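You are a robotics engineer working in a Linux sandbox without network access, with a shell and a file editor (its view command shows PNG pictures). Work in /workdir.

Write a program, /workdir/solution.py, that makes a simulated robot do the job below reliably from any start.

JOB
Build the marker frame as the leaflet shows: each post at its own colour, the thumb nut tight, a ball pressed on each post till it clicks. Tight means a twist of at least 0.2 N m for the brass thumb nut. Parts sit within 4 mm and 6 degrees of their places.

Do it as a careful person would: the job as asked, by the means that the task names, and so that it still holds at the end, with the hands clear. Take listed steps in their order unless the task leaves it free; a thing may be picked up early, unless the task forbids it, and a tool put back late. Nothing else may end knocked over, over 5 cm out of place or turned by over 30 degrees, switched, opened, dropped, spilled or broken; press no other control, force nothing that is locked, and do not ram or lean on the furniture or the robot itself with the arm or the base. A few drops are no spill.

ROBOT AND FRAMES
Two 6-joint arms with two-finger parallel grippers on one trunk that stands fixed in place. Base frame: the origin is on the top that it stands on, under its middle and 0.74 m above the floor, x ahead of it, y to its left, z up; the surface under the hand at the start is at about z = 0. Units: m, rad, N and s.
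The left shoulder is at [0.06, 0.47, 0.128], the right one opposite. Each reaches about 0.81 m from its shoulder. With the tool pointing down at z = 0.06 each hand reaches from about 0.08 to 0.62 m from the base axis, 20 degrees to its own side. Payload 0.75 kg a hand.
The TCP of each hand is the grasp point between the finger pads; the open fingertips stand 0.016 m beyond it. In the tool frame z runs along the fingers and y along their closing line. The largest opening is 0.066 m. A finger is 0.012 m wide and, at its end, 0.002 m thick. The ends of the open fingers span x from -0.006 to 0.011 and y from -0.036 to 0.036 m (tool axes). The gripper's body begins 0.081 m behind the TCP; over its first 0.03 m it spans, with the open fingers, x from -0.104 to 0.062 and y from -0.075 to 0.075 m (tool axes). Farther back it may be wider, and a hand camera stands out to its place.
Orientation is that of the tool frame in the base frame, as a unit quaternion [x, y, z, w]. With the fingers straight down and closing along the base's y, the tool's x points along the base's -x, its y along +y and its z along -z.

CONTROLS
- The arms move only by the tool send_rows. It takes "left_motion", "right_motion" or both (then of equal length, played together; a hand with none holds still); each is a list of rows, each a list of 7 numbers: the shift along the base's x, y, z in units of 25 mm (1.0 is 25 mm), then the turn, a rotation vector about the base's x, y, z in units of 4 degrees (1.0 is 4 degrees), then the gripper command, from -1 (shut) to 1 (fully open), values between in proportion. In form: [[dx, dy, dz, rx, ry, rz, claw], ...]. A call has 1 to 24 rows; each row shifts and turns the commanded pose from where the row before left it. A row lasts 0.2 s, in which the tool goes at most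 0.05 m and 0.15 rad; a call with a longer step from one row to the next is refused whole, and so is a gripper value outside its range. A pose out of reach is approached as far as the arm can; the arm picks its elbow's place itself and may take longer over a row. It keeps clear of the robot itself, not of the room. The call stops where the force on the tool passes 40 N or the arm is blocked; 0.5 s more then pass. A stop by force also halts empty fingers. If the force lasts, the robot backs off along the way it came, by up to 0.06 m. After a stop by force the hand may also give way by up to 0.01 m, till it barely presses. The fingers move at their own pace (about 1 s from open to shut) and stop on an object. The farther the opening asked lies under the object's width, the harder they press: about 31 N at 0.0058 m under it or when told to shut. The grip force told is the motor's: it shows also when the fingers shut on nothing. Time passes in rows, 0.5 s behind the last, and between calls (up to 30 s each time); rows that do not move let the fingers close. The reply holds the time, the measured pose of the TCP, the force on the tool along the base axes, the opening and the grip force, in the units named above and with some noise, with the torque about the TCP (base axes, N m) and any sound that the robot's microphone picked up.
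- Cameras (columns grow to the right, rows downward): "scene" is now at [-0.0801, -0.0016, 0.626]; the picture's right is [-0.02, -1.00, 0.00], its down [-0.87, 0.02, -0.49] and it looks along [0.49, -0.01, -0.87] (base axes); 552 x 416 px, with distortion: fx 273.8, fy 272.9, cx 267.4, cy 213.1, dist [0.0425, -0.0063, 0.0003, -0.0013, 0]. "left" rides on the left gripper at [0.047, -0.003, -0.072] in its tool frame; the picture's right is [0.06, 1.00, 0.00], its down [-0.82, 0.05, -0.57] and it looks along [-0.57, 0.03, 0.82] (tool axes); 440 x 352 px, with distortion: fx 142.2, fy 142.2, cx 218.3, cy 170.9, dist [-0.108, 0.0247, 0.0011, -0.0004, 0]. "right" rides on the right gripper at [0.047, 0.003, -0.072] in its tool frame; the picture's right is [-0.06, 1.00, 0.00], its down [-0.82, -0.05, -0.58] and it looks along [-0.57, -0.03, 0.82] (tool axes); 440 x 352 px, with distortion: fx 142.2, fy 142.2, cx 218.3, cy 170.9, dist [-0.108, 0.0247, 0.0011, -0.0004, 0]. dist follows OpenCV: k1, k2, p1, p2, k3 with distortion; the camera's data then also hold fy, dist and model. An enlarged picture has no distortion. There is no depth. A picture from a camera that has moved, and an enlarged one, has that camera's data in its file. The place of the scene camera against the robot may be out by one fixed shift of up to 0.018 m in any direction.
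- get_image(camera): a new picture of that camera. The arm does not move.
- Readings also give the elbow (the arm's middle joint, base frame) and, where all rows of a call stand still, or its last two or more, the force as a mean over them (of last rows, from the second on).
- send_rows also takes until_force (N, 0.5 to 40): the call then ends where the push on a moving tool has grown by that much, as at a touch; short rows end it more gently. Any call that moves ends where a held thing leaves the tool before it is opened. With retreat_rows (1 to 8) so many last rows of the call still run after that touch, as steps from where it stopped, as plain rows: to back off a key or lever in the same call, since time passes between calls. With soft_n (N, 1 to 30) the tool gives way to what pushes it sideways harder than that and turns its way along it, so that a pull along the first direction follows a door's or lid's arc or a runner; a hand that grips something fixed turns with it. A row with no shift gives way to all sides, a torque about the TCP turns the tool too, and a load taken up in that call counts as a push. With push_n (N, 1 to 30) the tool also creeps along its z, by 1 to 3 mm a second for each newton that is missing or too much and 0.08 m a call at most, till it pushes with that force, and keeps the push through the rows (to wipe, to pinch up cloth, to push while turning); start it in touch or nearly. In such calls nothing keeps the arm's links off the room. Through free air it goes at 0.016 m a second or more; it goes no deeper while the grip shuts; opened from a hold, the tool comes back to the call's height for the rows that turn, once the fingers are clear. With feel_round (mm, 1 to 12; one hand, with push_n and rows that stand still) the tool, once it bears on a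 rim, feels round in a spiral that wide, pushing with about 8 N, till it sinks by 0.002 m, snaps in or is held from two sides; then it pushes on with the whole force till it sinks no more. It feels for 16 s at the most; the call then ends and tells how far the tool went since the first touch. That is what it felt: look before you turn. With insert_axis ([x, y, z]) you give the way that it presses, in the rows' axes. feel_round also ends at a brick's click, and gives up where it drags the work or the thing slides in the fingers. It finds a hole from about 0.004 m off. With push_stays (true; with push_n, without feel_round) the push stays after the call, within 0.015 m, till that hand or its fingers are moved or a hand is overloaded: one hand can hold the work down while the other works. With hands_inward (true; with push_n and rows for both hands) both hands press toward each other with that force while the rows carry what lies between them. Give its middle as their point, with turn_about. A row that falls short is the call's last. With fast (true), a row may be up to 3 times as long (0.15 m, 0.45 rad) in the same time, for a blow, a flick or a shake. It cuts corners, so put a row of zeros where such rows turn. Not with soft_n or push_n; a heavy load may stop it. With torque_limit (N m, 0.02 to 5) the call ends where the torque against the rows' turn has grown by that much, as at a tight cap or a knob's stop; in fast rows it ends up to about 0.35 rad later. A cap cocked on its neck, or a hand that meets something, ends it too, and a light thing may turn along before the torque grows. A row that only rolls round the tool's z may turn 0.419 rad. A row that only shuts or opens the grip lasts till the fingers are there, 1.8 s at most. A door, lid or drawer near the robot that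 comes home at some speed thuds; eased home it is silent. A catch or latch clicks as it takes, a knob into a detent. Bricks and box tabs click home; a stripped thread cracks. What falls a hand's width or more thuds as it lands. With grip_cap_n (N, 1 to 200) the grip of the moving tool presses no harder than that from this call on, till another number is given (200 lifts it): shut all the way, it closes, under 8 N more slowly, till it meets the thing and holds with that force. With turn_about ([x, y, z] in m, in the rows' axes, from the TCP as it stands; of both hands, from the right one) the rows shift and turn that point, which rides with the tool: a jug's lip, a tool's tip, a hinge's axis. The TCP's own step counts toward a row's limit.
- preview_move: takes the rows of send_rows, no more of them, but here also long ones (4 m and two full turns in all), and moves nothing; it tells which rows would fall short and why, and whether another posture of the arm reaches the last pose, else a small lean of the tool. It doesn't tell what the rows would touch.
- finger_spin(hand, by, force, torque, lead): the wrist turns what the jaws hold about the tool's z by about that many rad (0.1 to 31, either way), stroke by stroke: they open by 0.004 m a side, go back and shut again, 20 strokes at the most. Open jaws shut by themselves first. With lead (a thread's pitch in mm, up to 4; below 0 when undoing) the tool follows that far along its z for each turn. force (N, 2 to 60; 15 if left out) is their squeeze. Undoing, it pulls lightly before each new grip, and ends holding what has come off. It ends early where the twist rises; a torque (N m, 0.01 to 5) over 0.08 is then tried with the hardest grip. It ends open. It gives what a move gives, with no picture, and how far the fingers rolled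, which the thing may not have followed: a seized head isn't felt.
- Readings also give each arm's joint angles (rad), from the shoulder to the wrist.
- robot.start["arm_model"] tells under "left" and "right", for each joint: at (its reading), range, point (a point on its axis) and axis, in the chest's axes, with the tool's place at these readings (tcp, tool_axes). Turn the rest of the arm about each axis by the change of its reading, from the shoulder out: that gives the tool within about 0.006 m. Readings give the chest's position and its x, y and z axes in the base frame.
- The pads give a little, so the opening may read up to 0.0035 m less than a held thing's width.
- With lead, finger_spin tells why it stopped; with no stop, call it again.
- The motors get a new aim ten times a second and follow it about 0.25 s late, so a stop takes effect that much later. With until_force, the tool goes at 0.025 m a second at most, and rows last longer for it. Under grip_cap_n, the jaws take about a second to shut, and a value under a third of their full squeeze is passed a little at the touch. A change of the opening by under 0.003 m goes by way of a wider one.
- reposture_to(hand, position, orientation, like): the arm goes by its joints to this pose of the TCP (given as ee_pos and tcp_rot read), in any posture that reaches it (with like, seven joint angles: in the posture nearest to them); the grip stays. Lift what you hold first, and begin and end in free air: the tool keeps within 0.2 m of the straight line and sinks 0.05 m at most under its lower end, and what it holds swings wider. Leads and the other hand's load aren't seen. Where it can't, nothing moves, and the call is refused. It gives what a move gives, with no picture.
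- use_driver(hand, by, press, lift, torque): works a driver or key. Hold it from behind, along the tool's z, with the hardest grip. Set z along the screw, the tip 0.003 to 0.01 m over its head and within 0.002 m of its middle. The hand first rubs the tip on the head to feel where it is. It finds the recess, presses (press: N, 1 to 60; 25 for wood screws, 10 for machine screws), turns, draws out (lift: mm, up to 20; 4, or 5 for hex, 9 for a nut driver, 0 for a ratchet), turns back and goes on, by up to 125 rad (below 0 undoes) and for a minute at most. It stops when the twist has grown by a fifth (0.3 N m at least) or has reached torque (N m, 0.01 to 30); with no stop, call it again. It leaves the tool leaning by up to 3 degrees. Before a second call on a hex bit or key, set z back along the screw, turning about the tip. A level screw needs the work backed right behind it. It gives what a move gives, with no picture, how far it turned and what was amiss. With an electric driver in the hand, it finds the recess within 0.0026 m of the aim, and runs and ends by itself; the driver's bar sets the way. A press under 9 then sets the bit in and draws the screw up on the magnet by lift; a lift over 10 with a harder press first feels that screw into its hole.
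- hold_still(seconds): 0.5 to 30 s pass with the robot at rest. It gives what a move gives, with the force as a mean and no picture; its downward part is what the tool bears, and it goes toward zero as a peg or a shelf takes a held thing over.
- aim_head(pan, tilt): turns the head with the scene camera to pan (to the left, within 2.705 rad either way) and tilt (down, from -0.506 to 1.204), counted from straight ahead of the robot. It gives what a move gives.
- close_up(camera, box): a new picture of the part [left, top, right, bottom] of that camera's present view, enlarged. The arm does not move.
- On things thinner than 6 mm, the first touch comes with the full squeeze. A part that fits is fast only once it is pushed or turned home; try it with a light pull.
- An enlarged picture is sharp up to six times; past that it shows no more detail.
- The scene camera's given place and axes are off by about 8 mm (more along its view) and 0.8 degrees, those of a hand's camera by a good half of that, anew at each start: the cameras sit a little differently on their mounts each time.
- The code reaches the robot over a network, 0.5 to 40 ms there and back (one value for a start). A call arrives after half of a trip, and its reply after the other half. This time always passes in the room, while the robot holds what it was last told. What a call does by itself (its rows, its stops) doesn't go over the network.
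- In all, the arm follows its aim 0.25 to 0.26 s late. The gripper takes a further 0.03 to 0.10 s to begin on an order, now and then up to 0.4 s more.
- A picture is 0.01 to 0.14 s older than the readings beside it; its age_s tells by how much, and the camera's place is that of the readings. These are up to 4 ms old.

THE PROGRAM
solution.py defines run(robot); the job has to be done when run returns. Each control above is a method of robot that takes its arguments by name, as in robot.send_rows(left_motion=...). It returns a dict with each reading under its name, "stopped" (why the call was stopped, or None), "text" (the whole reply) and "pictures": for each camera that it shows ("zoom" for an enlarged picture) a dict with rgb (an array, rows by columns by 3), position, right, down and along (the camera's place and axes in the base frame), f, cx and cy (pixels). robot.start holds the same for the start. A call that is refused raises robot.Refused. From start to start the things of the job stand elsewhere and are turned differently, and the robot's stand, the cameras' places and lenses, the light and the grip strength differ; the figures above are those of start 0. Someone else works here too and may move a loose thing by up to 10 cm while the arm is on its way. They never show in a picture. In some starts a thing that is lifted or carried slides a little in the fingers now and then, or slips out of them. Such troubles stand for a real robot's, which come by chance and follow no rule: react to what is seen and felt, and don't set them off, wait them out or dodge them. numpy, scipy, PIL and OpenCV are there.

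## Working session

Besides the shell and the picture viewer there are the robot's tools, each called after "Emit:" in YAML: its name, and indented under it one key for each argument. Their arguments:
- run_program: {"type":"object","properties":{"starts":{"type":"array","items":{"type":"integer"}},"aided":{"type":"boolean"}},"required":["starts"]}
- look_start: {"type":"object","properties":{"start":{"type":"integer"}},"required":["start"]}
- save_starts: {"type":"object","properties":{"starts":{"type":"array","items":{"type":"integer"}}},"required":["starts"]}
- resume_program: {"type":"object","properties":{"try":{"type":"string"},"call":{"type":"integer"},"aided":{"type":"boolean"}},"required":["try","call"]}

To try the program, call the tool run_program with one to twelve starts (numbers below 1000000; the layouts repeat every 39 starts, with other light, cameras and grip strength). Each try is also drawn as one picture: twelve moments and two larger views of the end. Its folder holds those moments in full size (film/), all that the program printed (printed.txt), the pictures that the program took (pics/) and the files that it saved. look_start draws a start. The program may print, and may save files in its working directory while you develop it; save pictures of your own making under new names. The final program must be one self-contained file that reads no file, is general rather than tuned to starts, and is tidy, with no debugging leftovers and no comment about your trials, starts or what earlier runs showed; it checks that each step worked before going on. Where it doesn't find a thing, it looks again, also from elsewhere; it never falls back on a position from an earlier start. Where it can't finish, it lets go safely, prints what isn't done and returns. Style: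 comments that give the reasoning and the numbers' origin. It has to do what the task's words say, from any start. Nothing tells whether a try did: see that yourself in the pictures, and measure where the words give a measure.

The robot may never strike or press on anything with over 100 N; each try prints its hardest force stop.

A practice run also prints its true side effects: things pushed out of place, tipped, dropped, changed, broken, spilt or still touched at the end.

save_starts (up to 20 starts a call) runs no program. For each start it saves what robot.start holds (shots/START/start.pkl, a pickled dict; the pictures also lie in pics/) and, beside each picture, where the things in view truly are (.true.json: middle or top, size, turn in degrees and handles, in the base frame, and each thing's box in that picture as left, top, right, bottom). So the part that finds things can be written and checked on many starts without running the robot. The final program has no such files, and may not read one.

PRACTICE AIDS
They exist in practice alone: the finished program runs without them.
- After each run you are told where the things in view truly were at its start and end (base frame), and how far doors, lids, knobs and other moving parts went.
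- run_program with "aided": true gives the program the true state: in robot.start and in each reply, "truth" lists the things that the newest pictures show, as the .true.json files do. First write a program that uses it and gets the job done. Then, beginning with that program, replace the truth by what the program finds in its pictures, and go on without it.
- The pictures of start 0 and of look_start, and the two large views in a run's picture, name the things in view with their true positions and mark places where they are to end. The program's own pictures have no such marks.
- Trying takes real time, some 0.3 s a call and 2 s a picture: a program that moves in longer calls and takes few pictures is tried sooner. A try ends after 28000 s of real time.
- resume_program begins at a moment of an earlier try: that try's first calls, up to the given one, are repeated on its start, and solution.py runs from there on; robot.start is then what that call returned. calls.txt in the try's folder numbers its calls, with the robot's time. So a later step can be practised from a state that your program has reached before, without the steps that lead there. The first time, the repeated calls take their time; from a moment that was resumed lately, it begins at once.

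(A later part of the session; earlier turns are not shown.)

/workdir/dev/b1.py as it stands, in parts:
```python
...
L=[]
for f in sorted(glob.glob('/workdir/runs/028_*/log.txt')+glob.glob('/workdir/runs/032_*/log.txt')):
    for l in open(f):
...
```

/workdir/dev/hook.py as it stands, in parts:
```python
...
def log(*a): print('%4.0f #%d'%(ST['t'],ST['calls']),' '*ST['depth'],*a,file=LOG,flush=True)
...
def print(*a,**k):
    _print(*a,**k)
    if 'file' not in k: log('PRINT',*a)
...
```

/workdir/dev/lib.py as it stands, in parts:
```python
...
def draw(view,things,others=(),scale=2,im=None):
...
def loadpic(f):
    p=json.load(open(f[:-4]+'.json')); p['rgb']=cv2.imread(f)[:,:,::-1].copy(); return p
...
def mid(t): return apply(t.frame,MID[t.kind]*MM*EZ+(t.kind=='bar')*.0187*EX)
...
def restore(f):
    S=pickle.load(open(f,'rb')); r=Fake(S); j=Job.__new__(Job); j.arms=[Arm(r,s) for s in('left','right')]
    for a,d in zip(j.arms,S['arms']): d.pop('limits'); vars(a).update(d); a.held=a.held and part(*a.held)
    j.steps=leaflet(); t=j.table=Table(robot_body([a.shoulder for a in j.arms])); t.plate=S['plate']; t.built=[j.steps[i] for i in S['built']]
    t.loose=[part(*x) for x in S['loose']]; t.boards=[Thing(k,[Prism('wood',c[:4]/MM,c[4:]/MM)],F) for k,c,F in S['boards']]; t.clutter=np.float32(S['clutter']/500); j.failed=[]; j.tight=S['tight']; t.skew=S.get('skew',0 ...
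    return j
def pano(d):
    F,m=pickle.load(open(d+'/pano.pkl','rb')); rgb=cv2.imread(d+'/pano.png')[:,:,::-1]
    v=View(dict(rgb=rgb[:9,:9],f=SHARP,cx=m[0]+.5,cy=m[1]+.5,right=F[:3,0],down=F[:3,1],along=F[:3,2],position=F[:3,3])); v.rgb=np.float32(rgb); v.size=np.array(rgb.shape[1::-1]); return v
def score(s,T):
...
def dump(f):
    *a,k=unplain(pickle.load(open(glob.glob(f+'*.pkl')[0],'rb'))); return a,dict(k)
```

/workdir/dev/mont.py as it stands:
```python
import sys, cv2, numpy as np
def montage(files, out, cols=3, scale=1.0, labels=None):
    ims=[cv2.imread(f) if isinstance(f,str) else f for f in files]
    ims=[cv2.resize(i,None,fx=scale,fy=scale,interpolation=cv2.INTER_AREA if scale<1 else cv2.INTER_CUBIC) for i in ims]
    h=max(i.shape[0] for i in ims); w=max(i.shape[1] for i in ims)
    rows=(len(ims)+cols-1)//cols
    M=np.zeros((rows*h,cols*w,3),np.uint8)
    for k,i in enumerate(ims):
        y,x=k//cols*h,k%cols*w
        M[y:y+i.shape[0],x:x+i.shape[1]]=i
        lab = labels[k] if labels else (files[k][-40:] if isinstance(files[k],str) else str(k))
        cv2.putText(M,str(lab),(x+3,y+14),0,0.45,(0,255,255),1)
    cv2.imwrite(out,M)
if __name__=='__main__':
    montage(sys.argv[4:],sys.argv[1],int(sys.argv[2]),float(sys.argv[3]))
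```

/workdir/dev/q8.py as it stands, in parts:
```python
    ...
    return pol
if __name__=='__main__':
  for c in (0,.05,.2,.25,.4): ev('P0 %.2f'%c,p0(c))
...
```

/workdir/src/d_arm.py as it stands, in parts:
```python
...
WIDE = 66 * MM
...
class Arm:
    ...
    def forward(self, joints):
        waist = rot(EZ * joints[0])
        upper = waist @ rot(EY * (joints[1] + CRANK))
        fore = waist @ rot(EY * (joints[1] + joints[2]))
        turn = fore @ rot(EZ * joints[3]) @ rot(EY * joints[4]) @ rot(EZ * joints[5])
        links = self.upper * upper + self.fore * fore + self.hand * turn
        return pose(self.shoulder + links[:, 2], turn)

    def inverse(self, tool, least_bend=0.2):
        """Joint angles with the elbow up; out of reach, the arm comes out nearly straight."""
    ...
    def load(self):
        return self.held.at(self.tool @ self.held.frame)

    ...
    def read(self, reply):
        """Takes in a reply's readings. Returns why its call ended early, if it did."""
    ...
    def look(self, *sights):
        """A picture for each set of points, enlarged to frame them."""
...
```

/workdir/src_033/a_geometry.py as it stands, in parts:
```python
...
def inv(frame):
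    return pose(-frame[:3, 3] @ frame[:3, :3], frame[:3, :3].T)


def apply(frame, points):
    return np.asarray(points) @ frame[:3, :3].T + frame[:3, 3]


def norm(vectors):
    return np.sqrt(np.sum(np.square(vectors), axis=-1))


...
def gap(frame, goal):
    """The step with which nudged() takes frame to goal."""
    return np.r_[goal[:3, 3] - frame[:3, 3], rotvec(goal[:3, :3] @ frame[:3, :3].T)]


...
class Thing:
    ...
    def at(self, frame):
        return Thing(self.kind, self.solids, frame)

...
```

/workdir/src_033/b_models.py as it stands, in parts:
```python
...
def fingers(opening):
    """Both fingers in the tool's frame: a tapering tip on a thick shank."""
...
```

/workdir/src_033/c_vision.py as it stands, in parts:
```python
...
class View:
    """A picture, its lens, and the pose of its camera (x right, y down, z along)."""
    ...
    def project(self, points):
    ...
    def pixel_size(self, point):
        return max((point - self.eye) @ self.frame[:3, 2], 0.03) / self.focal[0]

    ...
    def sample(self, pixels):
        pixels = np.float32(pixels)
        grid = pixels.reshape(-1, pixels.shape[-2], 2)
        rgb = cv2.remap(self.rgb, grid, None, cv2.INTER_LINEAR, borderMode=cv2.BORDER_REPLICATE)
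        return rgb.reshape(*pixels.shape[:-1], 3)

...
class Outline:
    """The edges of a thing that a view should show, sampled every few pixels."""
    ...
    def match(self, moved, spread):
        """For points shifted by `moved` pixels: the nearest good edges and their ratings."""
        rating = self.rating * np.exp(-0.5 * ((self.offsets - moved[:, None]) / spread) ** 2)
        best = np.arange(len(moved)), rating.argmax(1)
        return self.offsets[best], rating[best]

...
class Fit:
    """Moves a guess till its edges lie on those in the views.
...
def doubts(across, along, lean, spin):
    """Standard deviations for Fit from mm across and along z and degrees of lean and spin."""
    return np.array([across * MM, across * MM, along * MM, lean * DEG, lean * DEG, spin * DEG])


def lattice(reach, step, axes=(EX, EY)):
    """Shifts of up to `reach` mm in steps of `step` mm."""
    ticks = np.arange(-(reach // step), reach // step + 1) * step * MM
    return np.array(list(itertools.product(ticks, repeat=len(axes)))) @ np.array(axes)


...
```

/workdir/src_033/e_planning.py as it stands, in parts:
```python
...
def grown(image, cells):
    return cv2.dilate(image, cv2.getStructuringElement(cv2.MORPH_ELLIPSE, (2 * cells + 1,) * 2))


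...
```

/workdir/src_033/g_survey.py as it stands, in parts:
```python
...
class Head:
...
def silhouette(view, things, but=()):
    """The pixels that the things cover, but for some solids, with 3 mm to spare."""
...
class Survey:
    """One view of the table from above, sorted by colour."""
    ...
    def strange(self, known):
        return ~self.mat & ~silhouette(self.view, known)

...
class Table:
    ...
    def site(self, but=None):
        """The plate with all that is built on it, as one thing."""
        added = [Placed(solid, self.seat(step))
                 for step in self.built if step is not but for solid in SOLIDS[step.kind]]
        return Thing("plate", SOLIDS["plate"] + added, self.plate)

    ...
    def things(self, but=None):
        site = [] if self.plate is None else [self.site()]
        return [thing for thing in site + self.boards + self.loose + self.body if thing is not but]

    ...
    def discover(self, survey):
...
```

View /workdir/view/a.jpg

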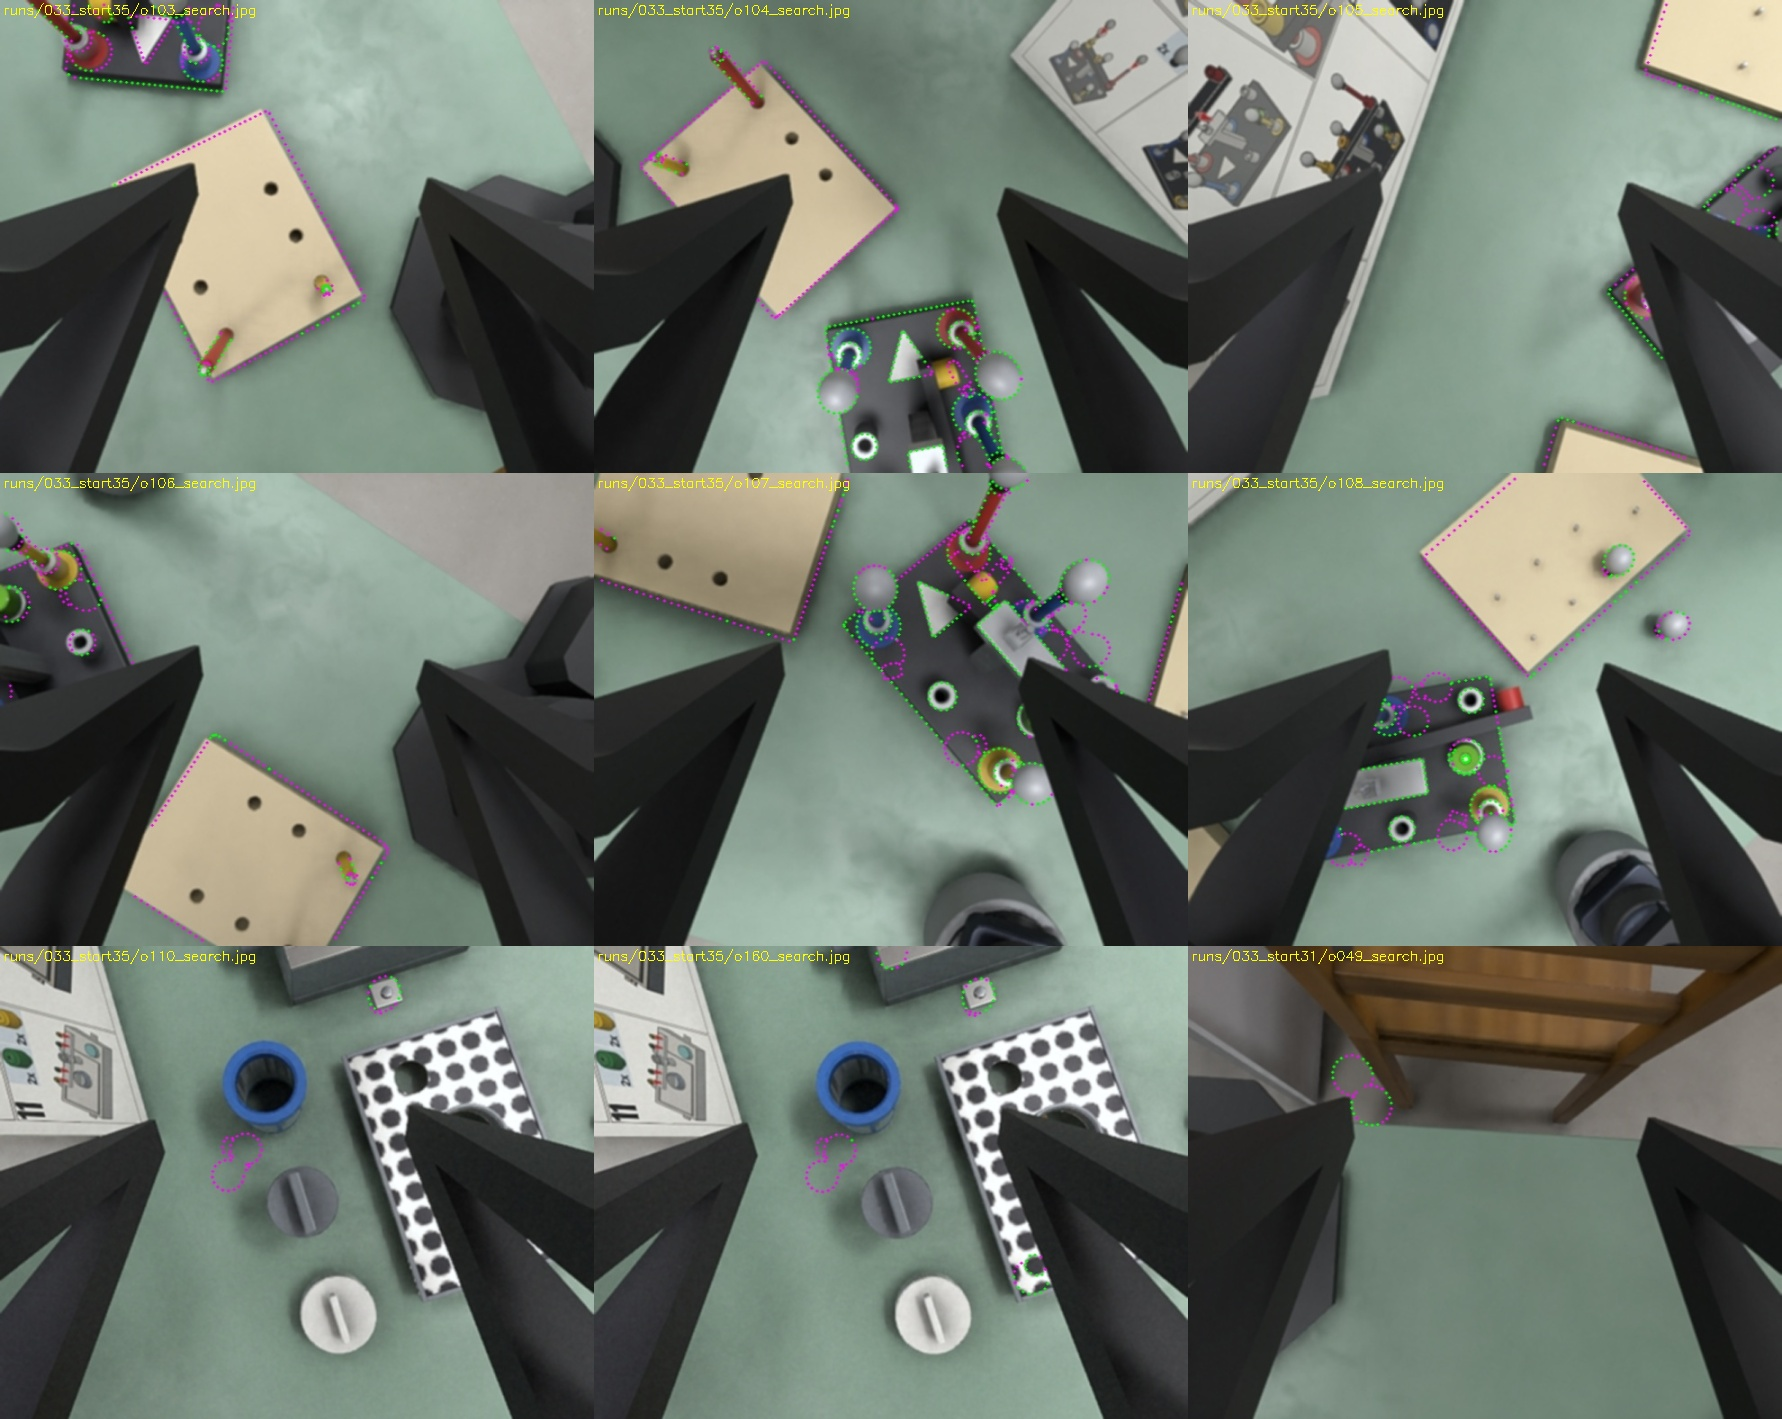

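```bash
cd /workdir && cat > dev/f1.py <<'EOF'
from lib import *
import re,multiprocessing as mp
cv2.setNumThreads(1)
def cases():
    out=[]
    for d in sorted(glob.glob('/workdir/runs/033_*')):
        seen=[]
        for l in open(d+'/log.txt'):
            m=re.match(r' *\d+ #(\d+) +found',l)
            if m:
                n=int(m[1]); f='%s/pics/%03d_zoom.png'%(d,n); p=json.load(open(f[:-4]+'.json'))
                s=[x for x in sorted(glob.glob(d+'/s[0-9]*.pkl')) if int(x[-8:-4])<=n][-1]
                key=(tuple(np.round(p['position'],2)),len(pickle.load(open(s,'rb'))['built']))
                if any(norm(np.subtract(key[0],k[0]))<.03 and key[1]==k[1] for k in seen): continue
                seen.append(key); out.append((f,s))
    return out
def handview(f,s):
    j=restore(s); p=loadpic(f); v=View(p)
    def cost(a):
        t=v.frame@inv(a.told_mount); q=a.inverse(t,0); T=a.forward(q+a.offsets)
        return abs(T[2,3]-.22)*20+norm(gap(a.forward(q),t))*10+min(abs(norm((T[:3,3]-.22*(T@a.mount)[:3,2]/(T@a.mount)[2,2]-a.shoulder)[:2])-r) for r in(.2,.36,.52))*20+abs(T[2,1])*5
    a=min(j.arms,key=cost); q=a.inverse(v.frame@inv(a.told_mount),0)
    v=View(p,a.gains); v.frame=a.forward(q+a.offsets)@a.mount; v.riders=[fingers(WIDE).at(inv(a.mount))]
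    return j,v
def tile(v,t,txt):
    c=v.project(mid(t)); r=max(int(.04/v.pixel_size(t.place)),10)
    im=draw(v,[t],(),1); im=cv2.copyMakeBorder(im,r*2,r*2,r*2,r*2,0); x,y=np.int32(np.clip(c,0,v.size))+2*r
    im=cv2.resize(im[y-r:y+r,x-r:x+r],(150,150))
    for i,s in enumerate(txt): cv2.putText(im,s,(2,11+12*i),0,.38,(0,255,255),1)
    return im
def sheet(ims,name,cols=12):
    ims=ims+[ims[0]*0]*(-len(ims)%cols); cv2.imwrite('/workdir/view/'+name,np.vstack([np.hstack(ims[i:i+cols]) for i in range(0,len(ims),cols)]))
def one(c):
    j,v=handview(*c); T=j.table; had=T.loose; T.loose=[t for t in had if t.kind=='bar']; n=len(T.loose); S=Survey(v); T.discover(S); out=[]
    for t in T.loose[n:]:
        f=Fit([v],t,doubts(.2,.2,.2,.2),T.things(t)); real=any(h.kind==t.kind and norm(mid(h)-mid(t))<.012 for h in had)
        out.append((t.kind,real,f.support,tile(v,t,[c[0].split('start')[1].replace('/pics/',' ')[:-9],'%s %s %.2f n%d'%(t.kind,'H' if real else '-',f.support,f.count)])))
    for h in had:
        o=Outline(v,h,[T.site()])
        if h.kind!='bar' and len(o.points)>25 and not any(h.kind==t.kind and norm(mid(h)-mid(t))<.012 for t in T.loose):
            out.append(('miss',True,0,tile(v,h,[c[0].split('start')[1].replace('/pics/',' ')[:-9],'MISS '+h.kind])))
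    return out
if __name__=='__main__':
    C=cases(); print(len(C))
    with mp.Pool(2) as p: R=[x for r in p.map(one,C) for x in r]
    R.sort(key=lambda r:(r[0]=='miss',r[0]!='ball',r[1],r[2]))
    print(collections.Counter((r[0],r[1]) for r in R))
    sheet([r[3] for r in R if r[0]=='ball'],'a.jpg'); sheet([r[3] for r in R if r[0]!='ball'],'b.jpg')
EOF
cd dev && time python3 f1.py
```

```text
Traceback (most recent call last):
  File "/workdir/dev/f1.py", line 44, in <module>
    C=cases(); print(len(C))
  File "/workdir/dev/f1.py", line 11, in cases
    n=int(m[1]); f='%s/pics/%03d_zoom.png'%(d,n); p=json.load(open(f[:-4]+'.json'))
                                                              ~~~~^^^^^^^^^^^^^^^^
FileNotFoundError: [Errno 2] No such file or directory: '/workdir/runs/033_start20/pics/1207_zoom.json'

real	0m0.344s
user	0m0.458s
sys	0m0.036s
```

View /workdir/view/a.jpg

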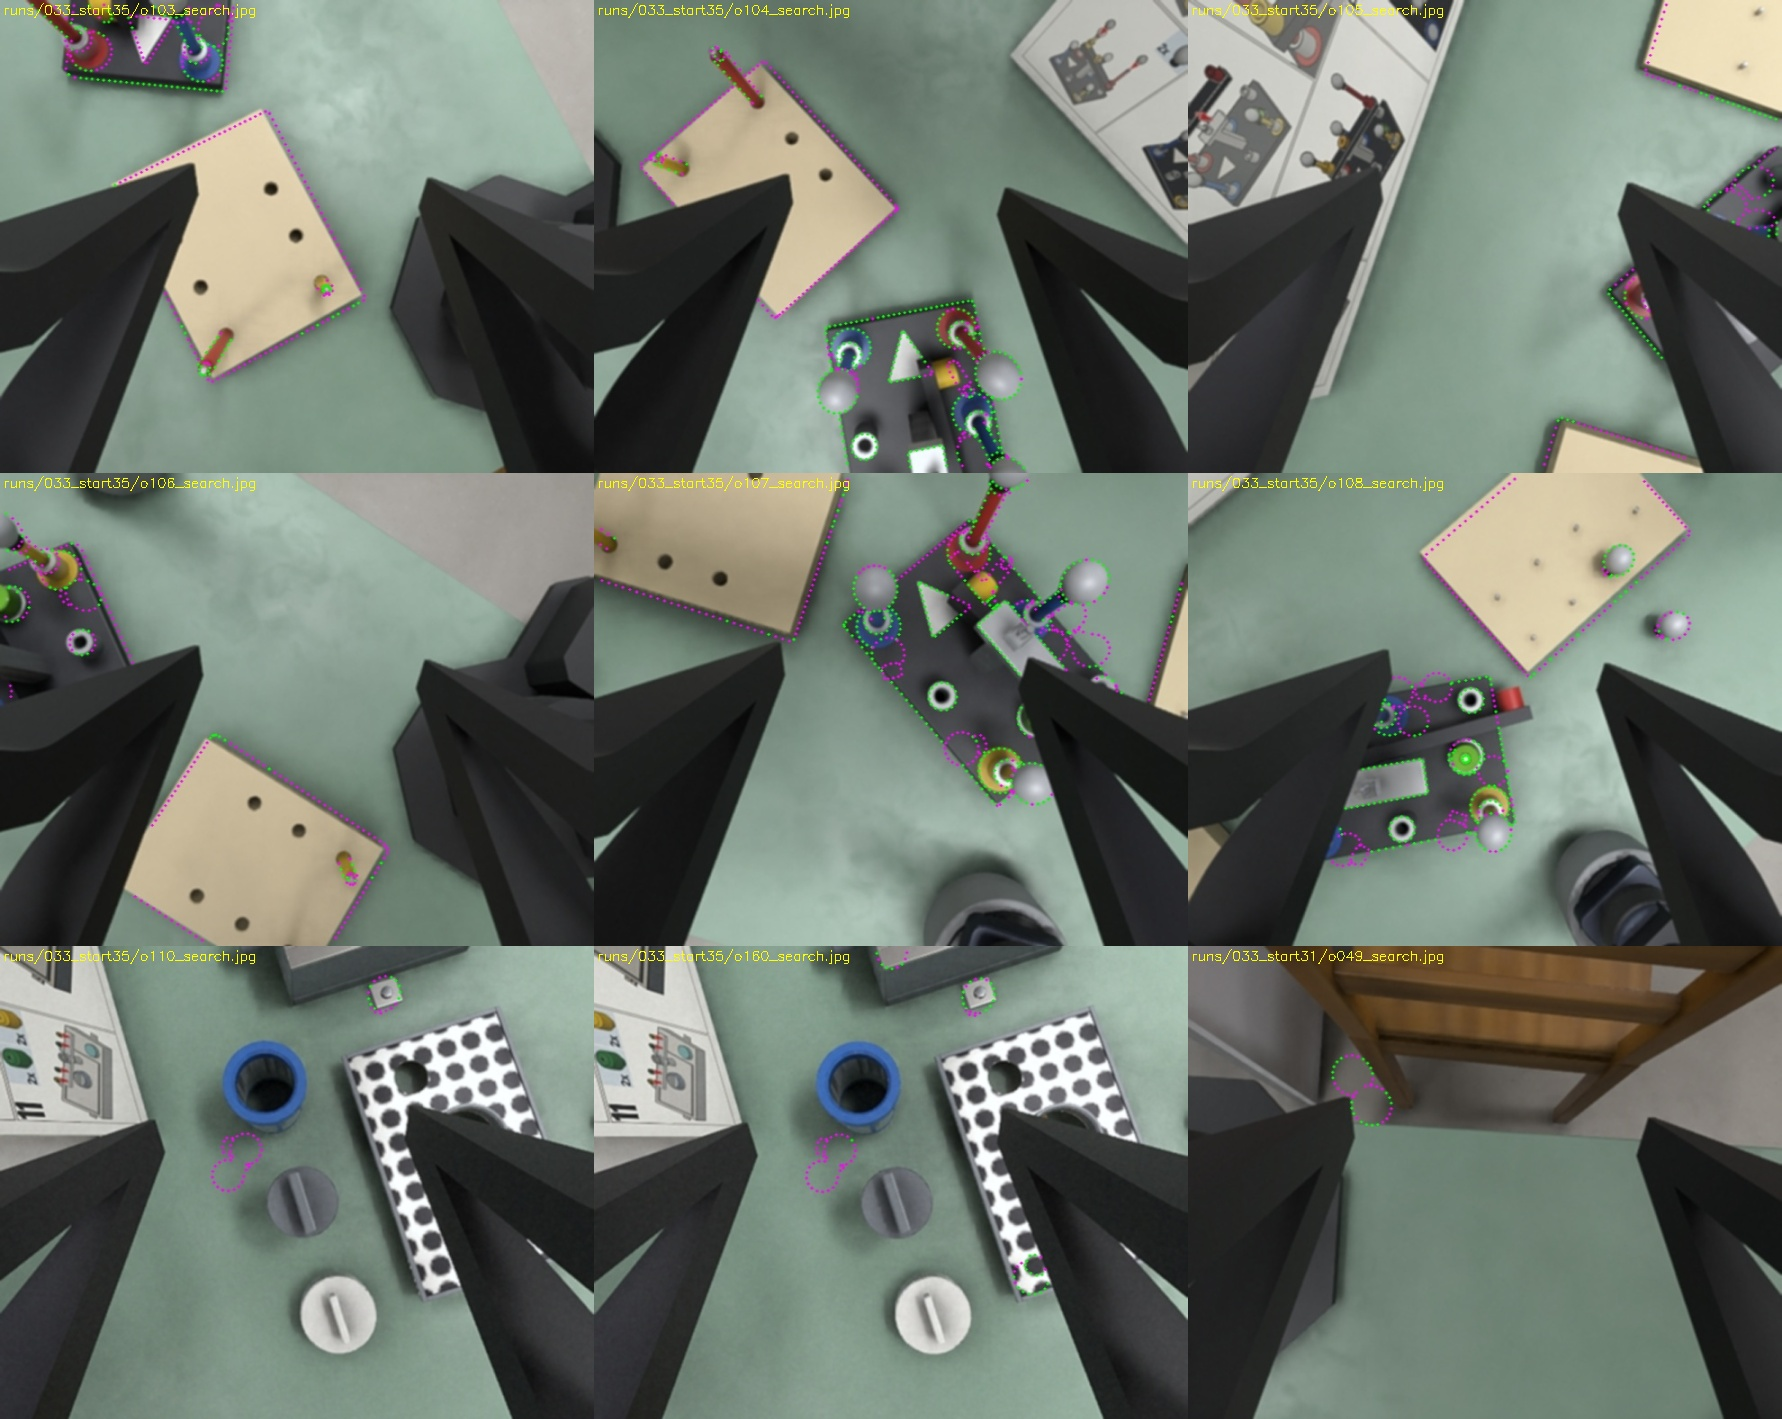

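```bash
cd /workdir && for d in runs/033_*; do echo $d $(ls $d/pics | grep png | sort -n | tail -1) $(ls $d/pics | grep -c png) $(tail -1 $d/calls.txt | cut -c1-40); done; sed -i "s|; p=json.load(open(f\[:-4\]+'.json'))|\n                if not glob.glob(f): continue\n                p=json.load(open(f[:-4]+'.json'))|" dev/f1.py; cd dev; time python3 f1.py
```

```text
runs/033_start20 1343_zoom.png 557 1287 1342.1 s close_up
runs/033_start25 1664_zoom.png 554 1605 1838.4 s send_rows
runs/033_start27 1223_zoom.png 454 1166 1374.5 s close_up
runs/033_start28 1538_zoom.png 492 1471 2105.0 s close_up
runs/033_start31 1511_zoom.png 705 1452 1485.6 s close_up
runs/033_start34 968_zoom.png 384 915 1106.5 s close_up
runs/033_start35 1748_zoom.png 514 1679 2740.1 s send_rows
runs/033_start36 1633_zoom.png 575 1567 2017.6 s close_up
runs/033_start37 1548_zoom.png 484 1483 1829.4 s close_up
runs/033_start38 1463_zoom.png 594 1400 1682.9 s close_up
52
Counter({('ball', False): 13, ('ball', True): 12, ('miss', True): 5, ('yellow', False): 4, ('nut', False): 4, ('red', True): 4, ('nut', True): 4, ('red', False): 2, ('yellow', True): 2, ('bar', False): 1, ('level', False): 1, ('blue', False): 1})
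real	0m11.819s
user	0m21.479s
sys	0m0.427s
```

```bash
cd /workdir && python3 - <<'EOF'
s=open('dev/f1.py').read()
s=s.replace("        seen=[]\n","        seen=[]; Z=sorted(glob.glob(d+'/pics/*_zoom.png'),key=lambda f:int(f.split('/')[-1].split('_')[0])); K=[int(l.split()[0]) for l in open(d+'/calls.txt') if 'close_up' in l]; assert len(K)==len(Z),(len(K),len(Z))\n")
s=s.replace("f='%s/pics/%03d_zoom.png'%(d,n)","f=Z[K.index(n)] if n in K else Z[int(np.argmin(np.abs(np.array(K)-n-.5)))]")
open('dev/f1.py','w').write(s)
EOF
cd dev; time python3 f1.py
```

```text
157
Counter({('ball', False): 37, ('red', True): 33, ('yellow', True): 26, ('ball', True): 25, ('nut', False): 7, ('nut', True): 7, ('miss', True): 7, ('yellow', False): 5, ('blue', True): 5, ('bar', False): 2, ('blue', False): 2, ('red', False): 2, ('level', True): 1})
real	0m22.908s
user	0m43.455s
sys	0m0.983s
```

View /workdir/view/a.jpg

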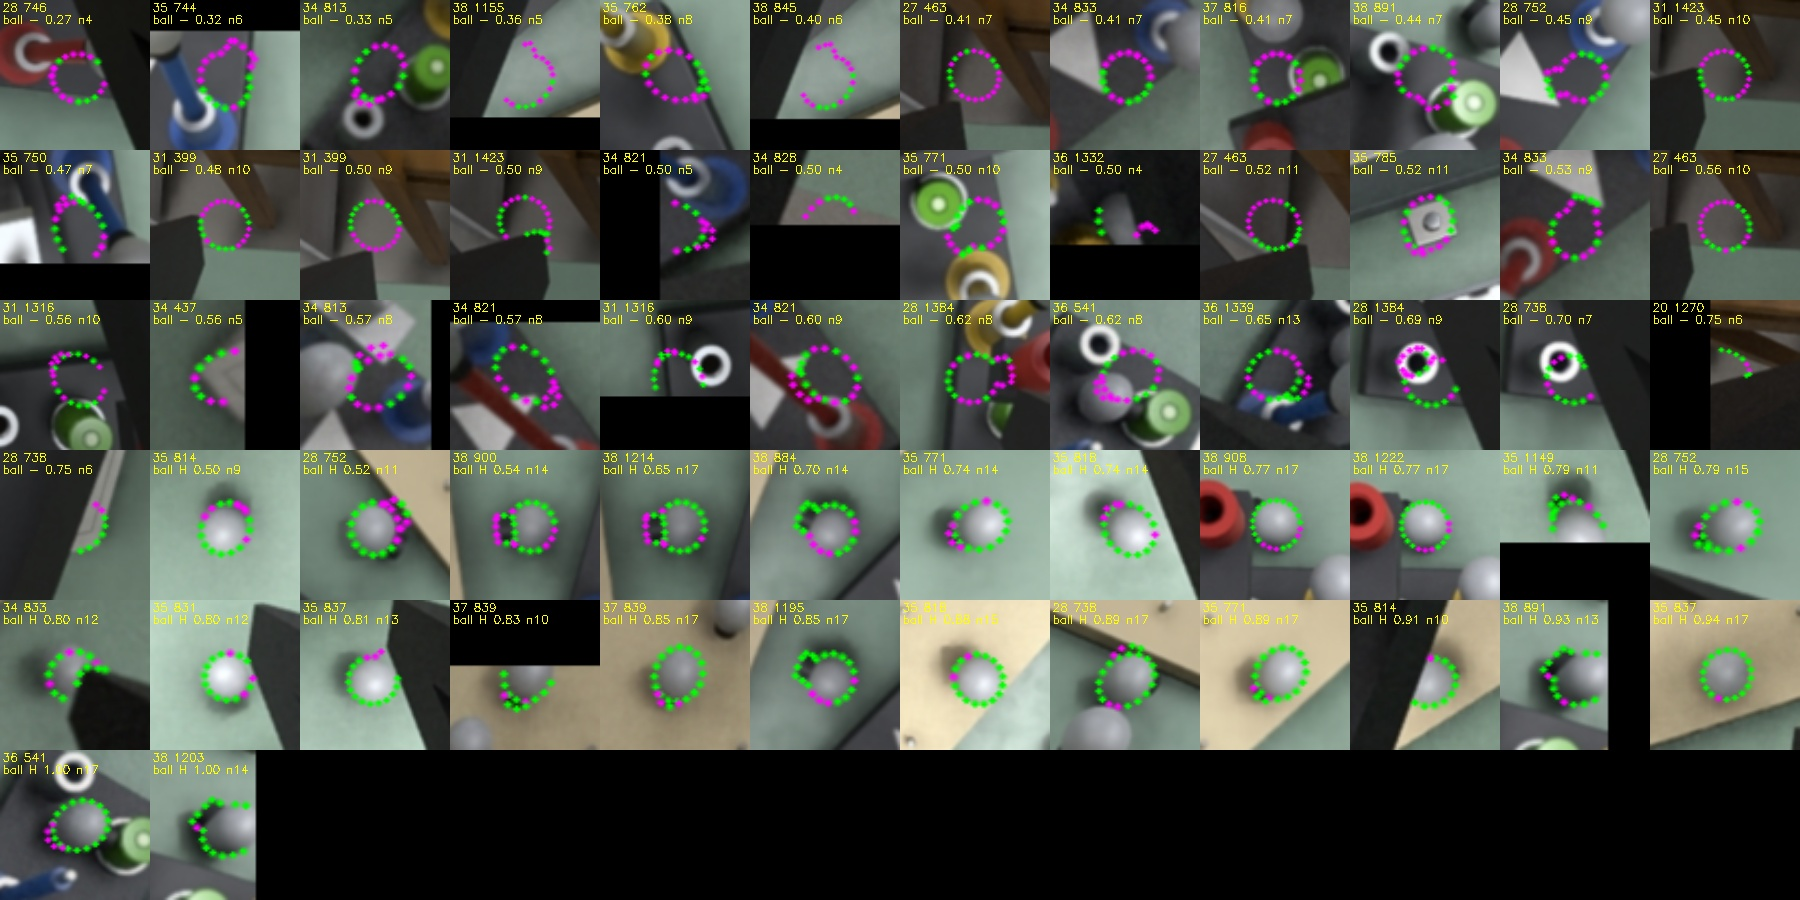

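View /workdir/view/b.jpg

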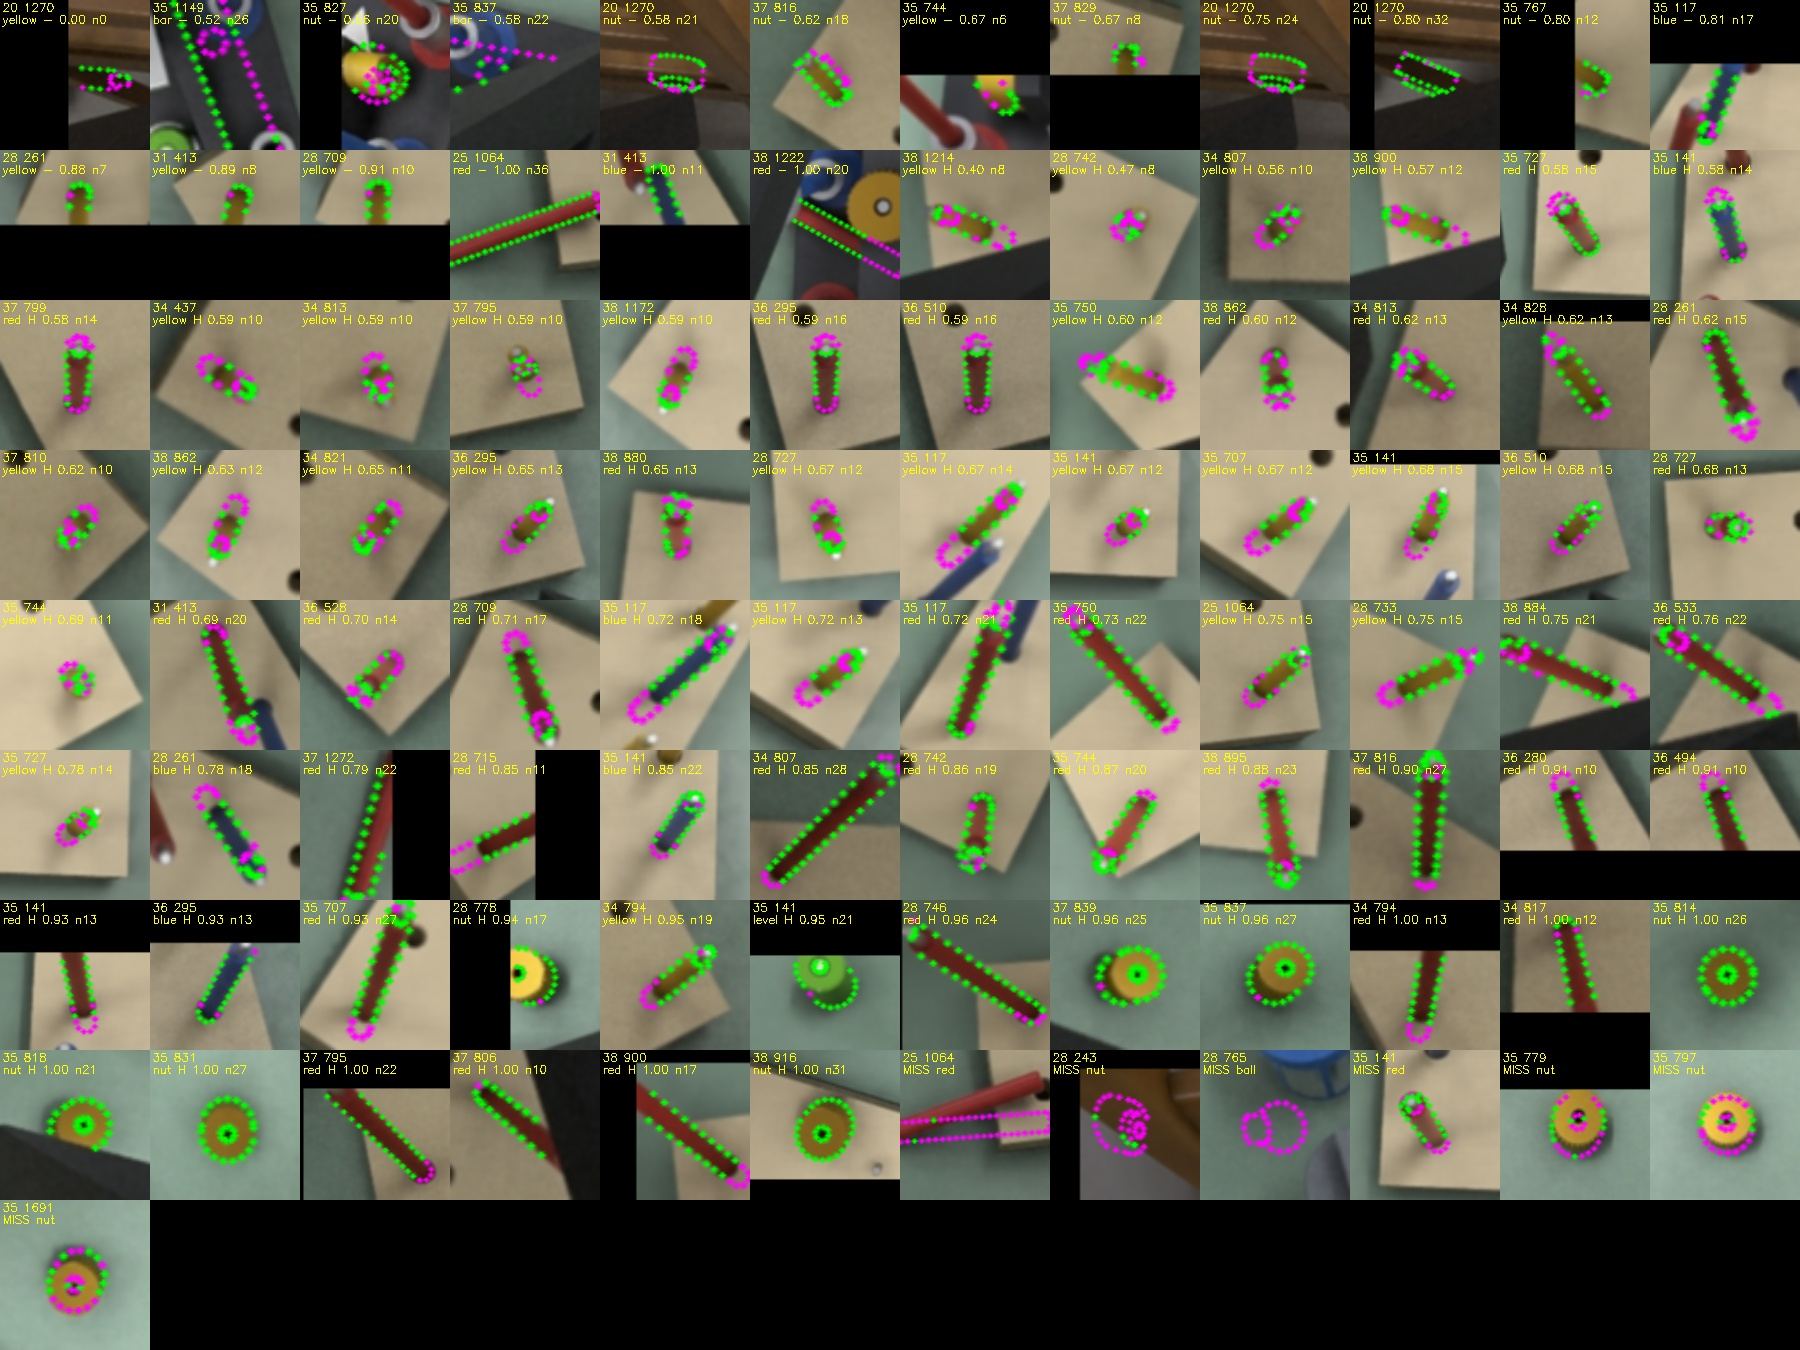

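```bash
cd /workdir && cat >> dev/lib.py <<'EOF'
@functools.cache
def zooms(d):
    Z=sorted(glob.glob(d+'/pics/*_zoom.png'),key=lambda f:int(f.split('/')[-1].split('_')[0])); K=[int(l.split()[0]) for l in open(d+'/calls.txt') if 'close_up' in l]
    return dict(zip(K,Z))
def headview(s):
    """the head's panorama that led to snapshot s"""
    d=s.rsplit('/',1)[0]; n=int(s[-8:-4]); Z=zooms(d); S=pickle.load(open(s,'rb')); T=[]
    while n in Z and json.load(open(Z[n][:-4]+'.json'))['position'][2]>.5 and len(T)<12: T.append(loadpic(Z[n])); n-=1
    h=Head(None); h.picture={**S['cam']['head'],'rgb':np.zeros((416,552,3),np.uint8)}; h.camera=View(h.picture); h.camera.frame,h.gains=S['head']; h.tiles=lambda:T[::-1]
    return h.look()
EOF
cat > dev/f2.py <<'EOF'
from f1 import *
def feats(S,T,t):
    v=S.view; own=silhouette(v,[t]); ring=(grown(np.uint8(own),int(5*S.per_mm))>0)&~own
    st=S.strange(T.things())[ring].mean()
    m=np.median(v.rgb[S.mat].mean(1)); c=v.project(apply(t.frame,t.solids[0].centre)+lattice(8,2)); val=np.percentile(v.sample(c).mean(1),80)/m
    return st,val
def one(s):
    j=restore(s); T=j.table; v=headview(s); S=Survey(v); out=[]
    for t in T.loose:
        f=Fit([v],t,doubts(1,1,1,1),T.things(t)); st,val=feats(S,T,t)
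        out.append((t.kind,st,val,f.support,s.split('/')[-2],t.place,tile(v,t,[s.split('runs/')[1].replace('start','')[:-4],'%s %.2f n%d'%(t.kind,f.support,f.count),'st %.2f v %.2f'%(st,val)])))
    return out
if __name__=='__main__':
    C=[]
    for d in sorted(glob.glob('/workdir/runs/02[48]_*')+glob.glob('/workdir/runs/03[23]_*')):
        ss=sorted(glob.glob(d+'/s[0-9]*.pkl')); C+=ss[::3] if '033' in d else ss[::7]
    print(len(C))
    with mp.Pool(2) as p: R=[x for r in p.map(one,C) for x in r]
    pickle.dump(R,open('/tmp/f2.pkl','wb'))
    def uniq(R):
        o=[]
        for r in R:
            if not any(r[4]==x[4] and norm(r[5]-x[5])<.01 for x in o): o.append(r)
        return o
    print(len(R))
    sheet([r[-1] for r in uniq(sorted(R,key=lambda r:-r[1]))[:36]]+[r[-1] for r in uniq(sorted([r for r in R if r[0]=='ball'],key=lambda r:r[2]))[:24]]+[r[-1] for r in uniq(sorted([r for r in R if r[0]=='ball'],key=lambda r:r[3]))[:24]],'a.jpg')
EOF
cd dev; time python3 f2.py
```

```text
185
1653
numpy/_core/fromnumeric.py:3860: RuntimeWarning: Mean of empty slice.
  return _methods._mean(a, axis=axis, dtype=dtype,
numpy/_core/_methods.py:144: RuntimeWarning: invalid value encountered in divide
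  ret = ret.dtype.type(ret / rcount)

real	2m0.850s
user	3m35.922s
sys	0m10.348s
```

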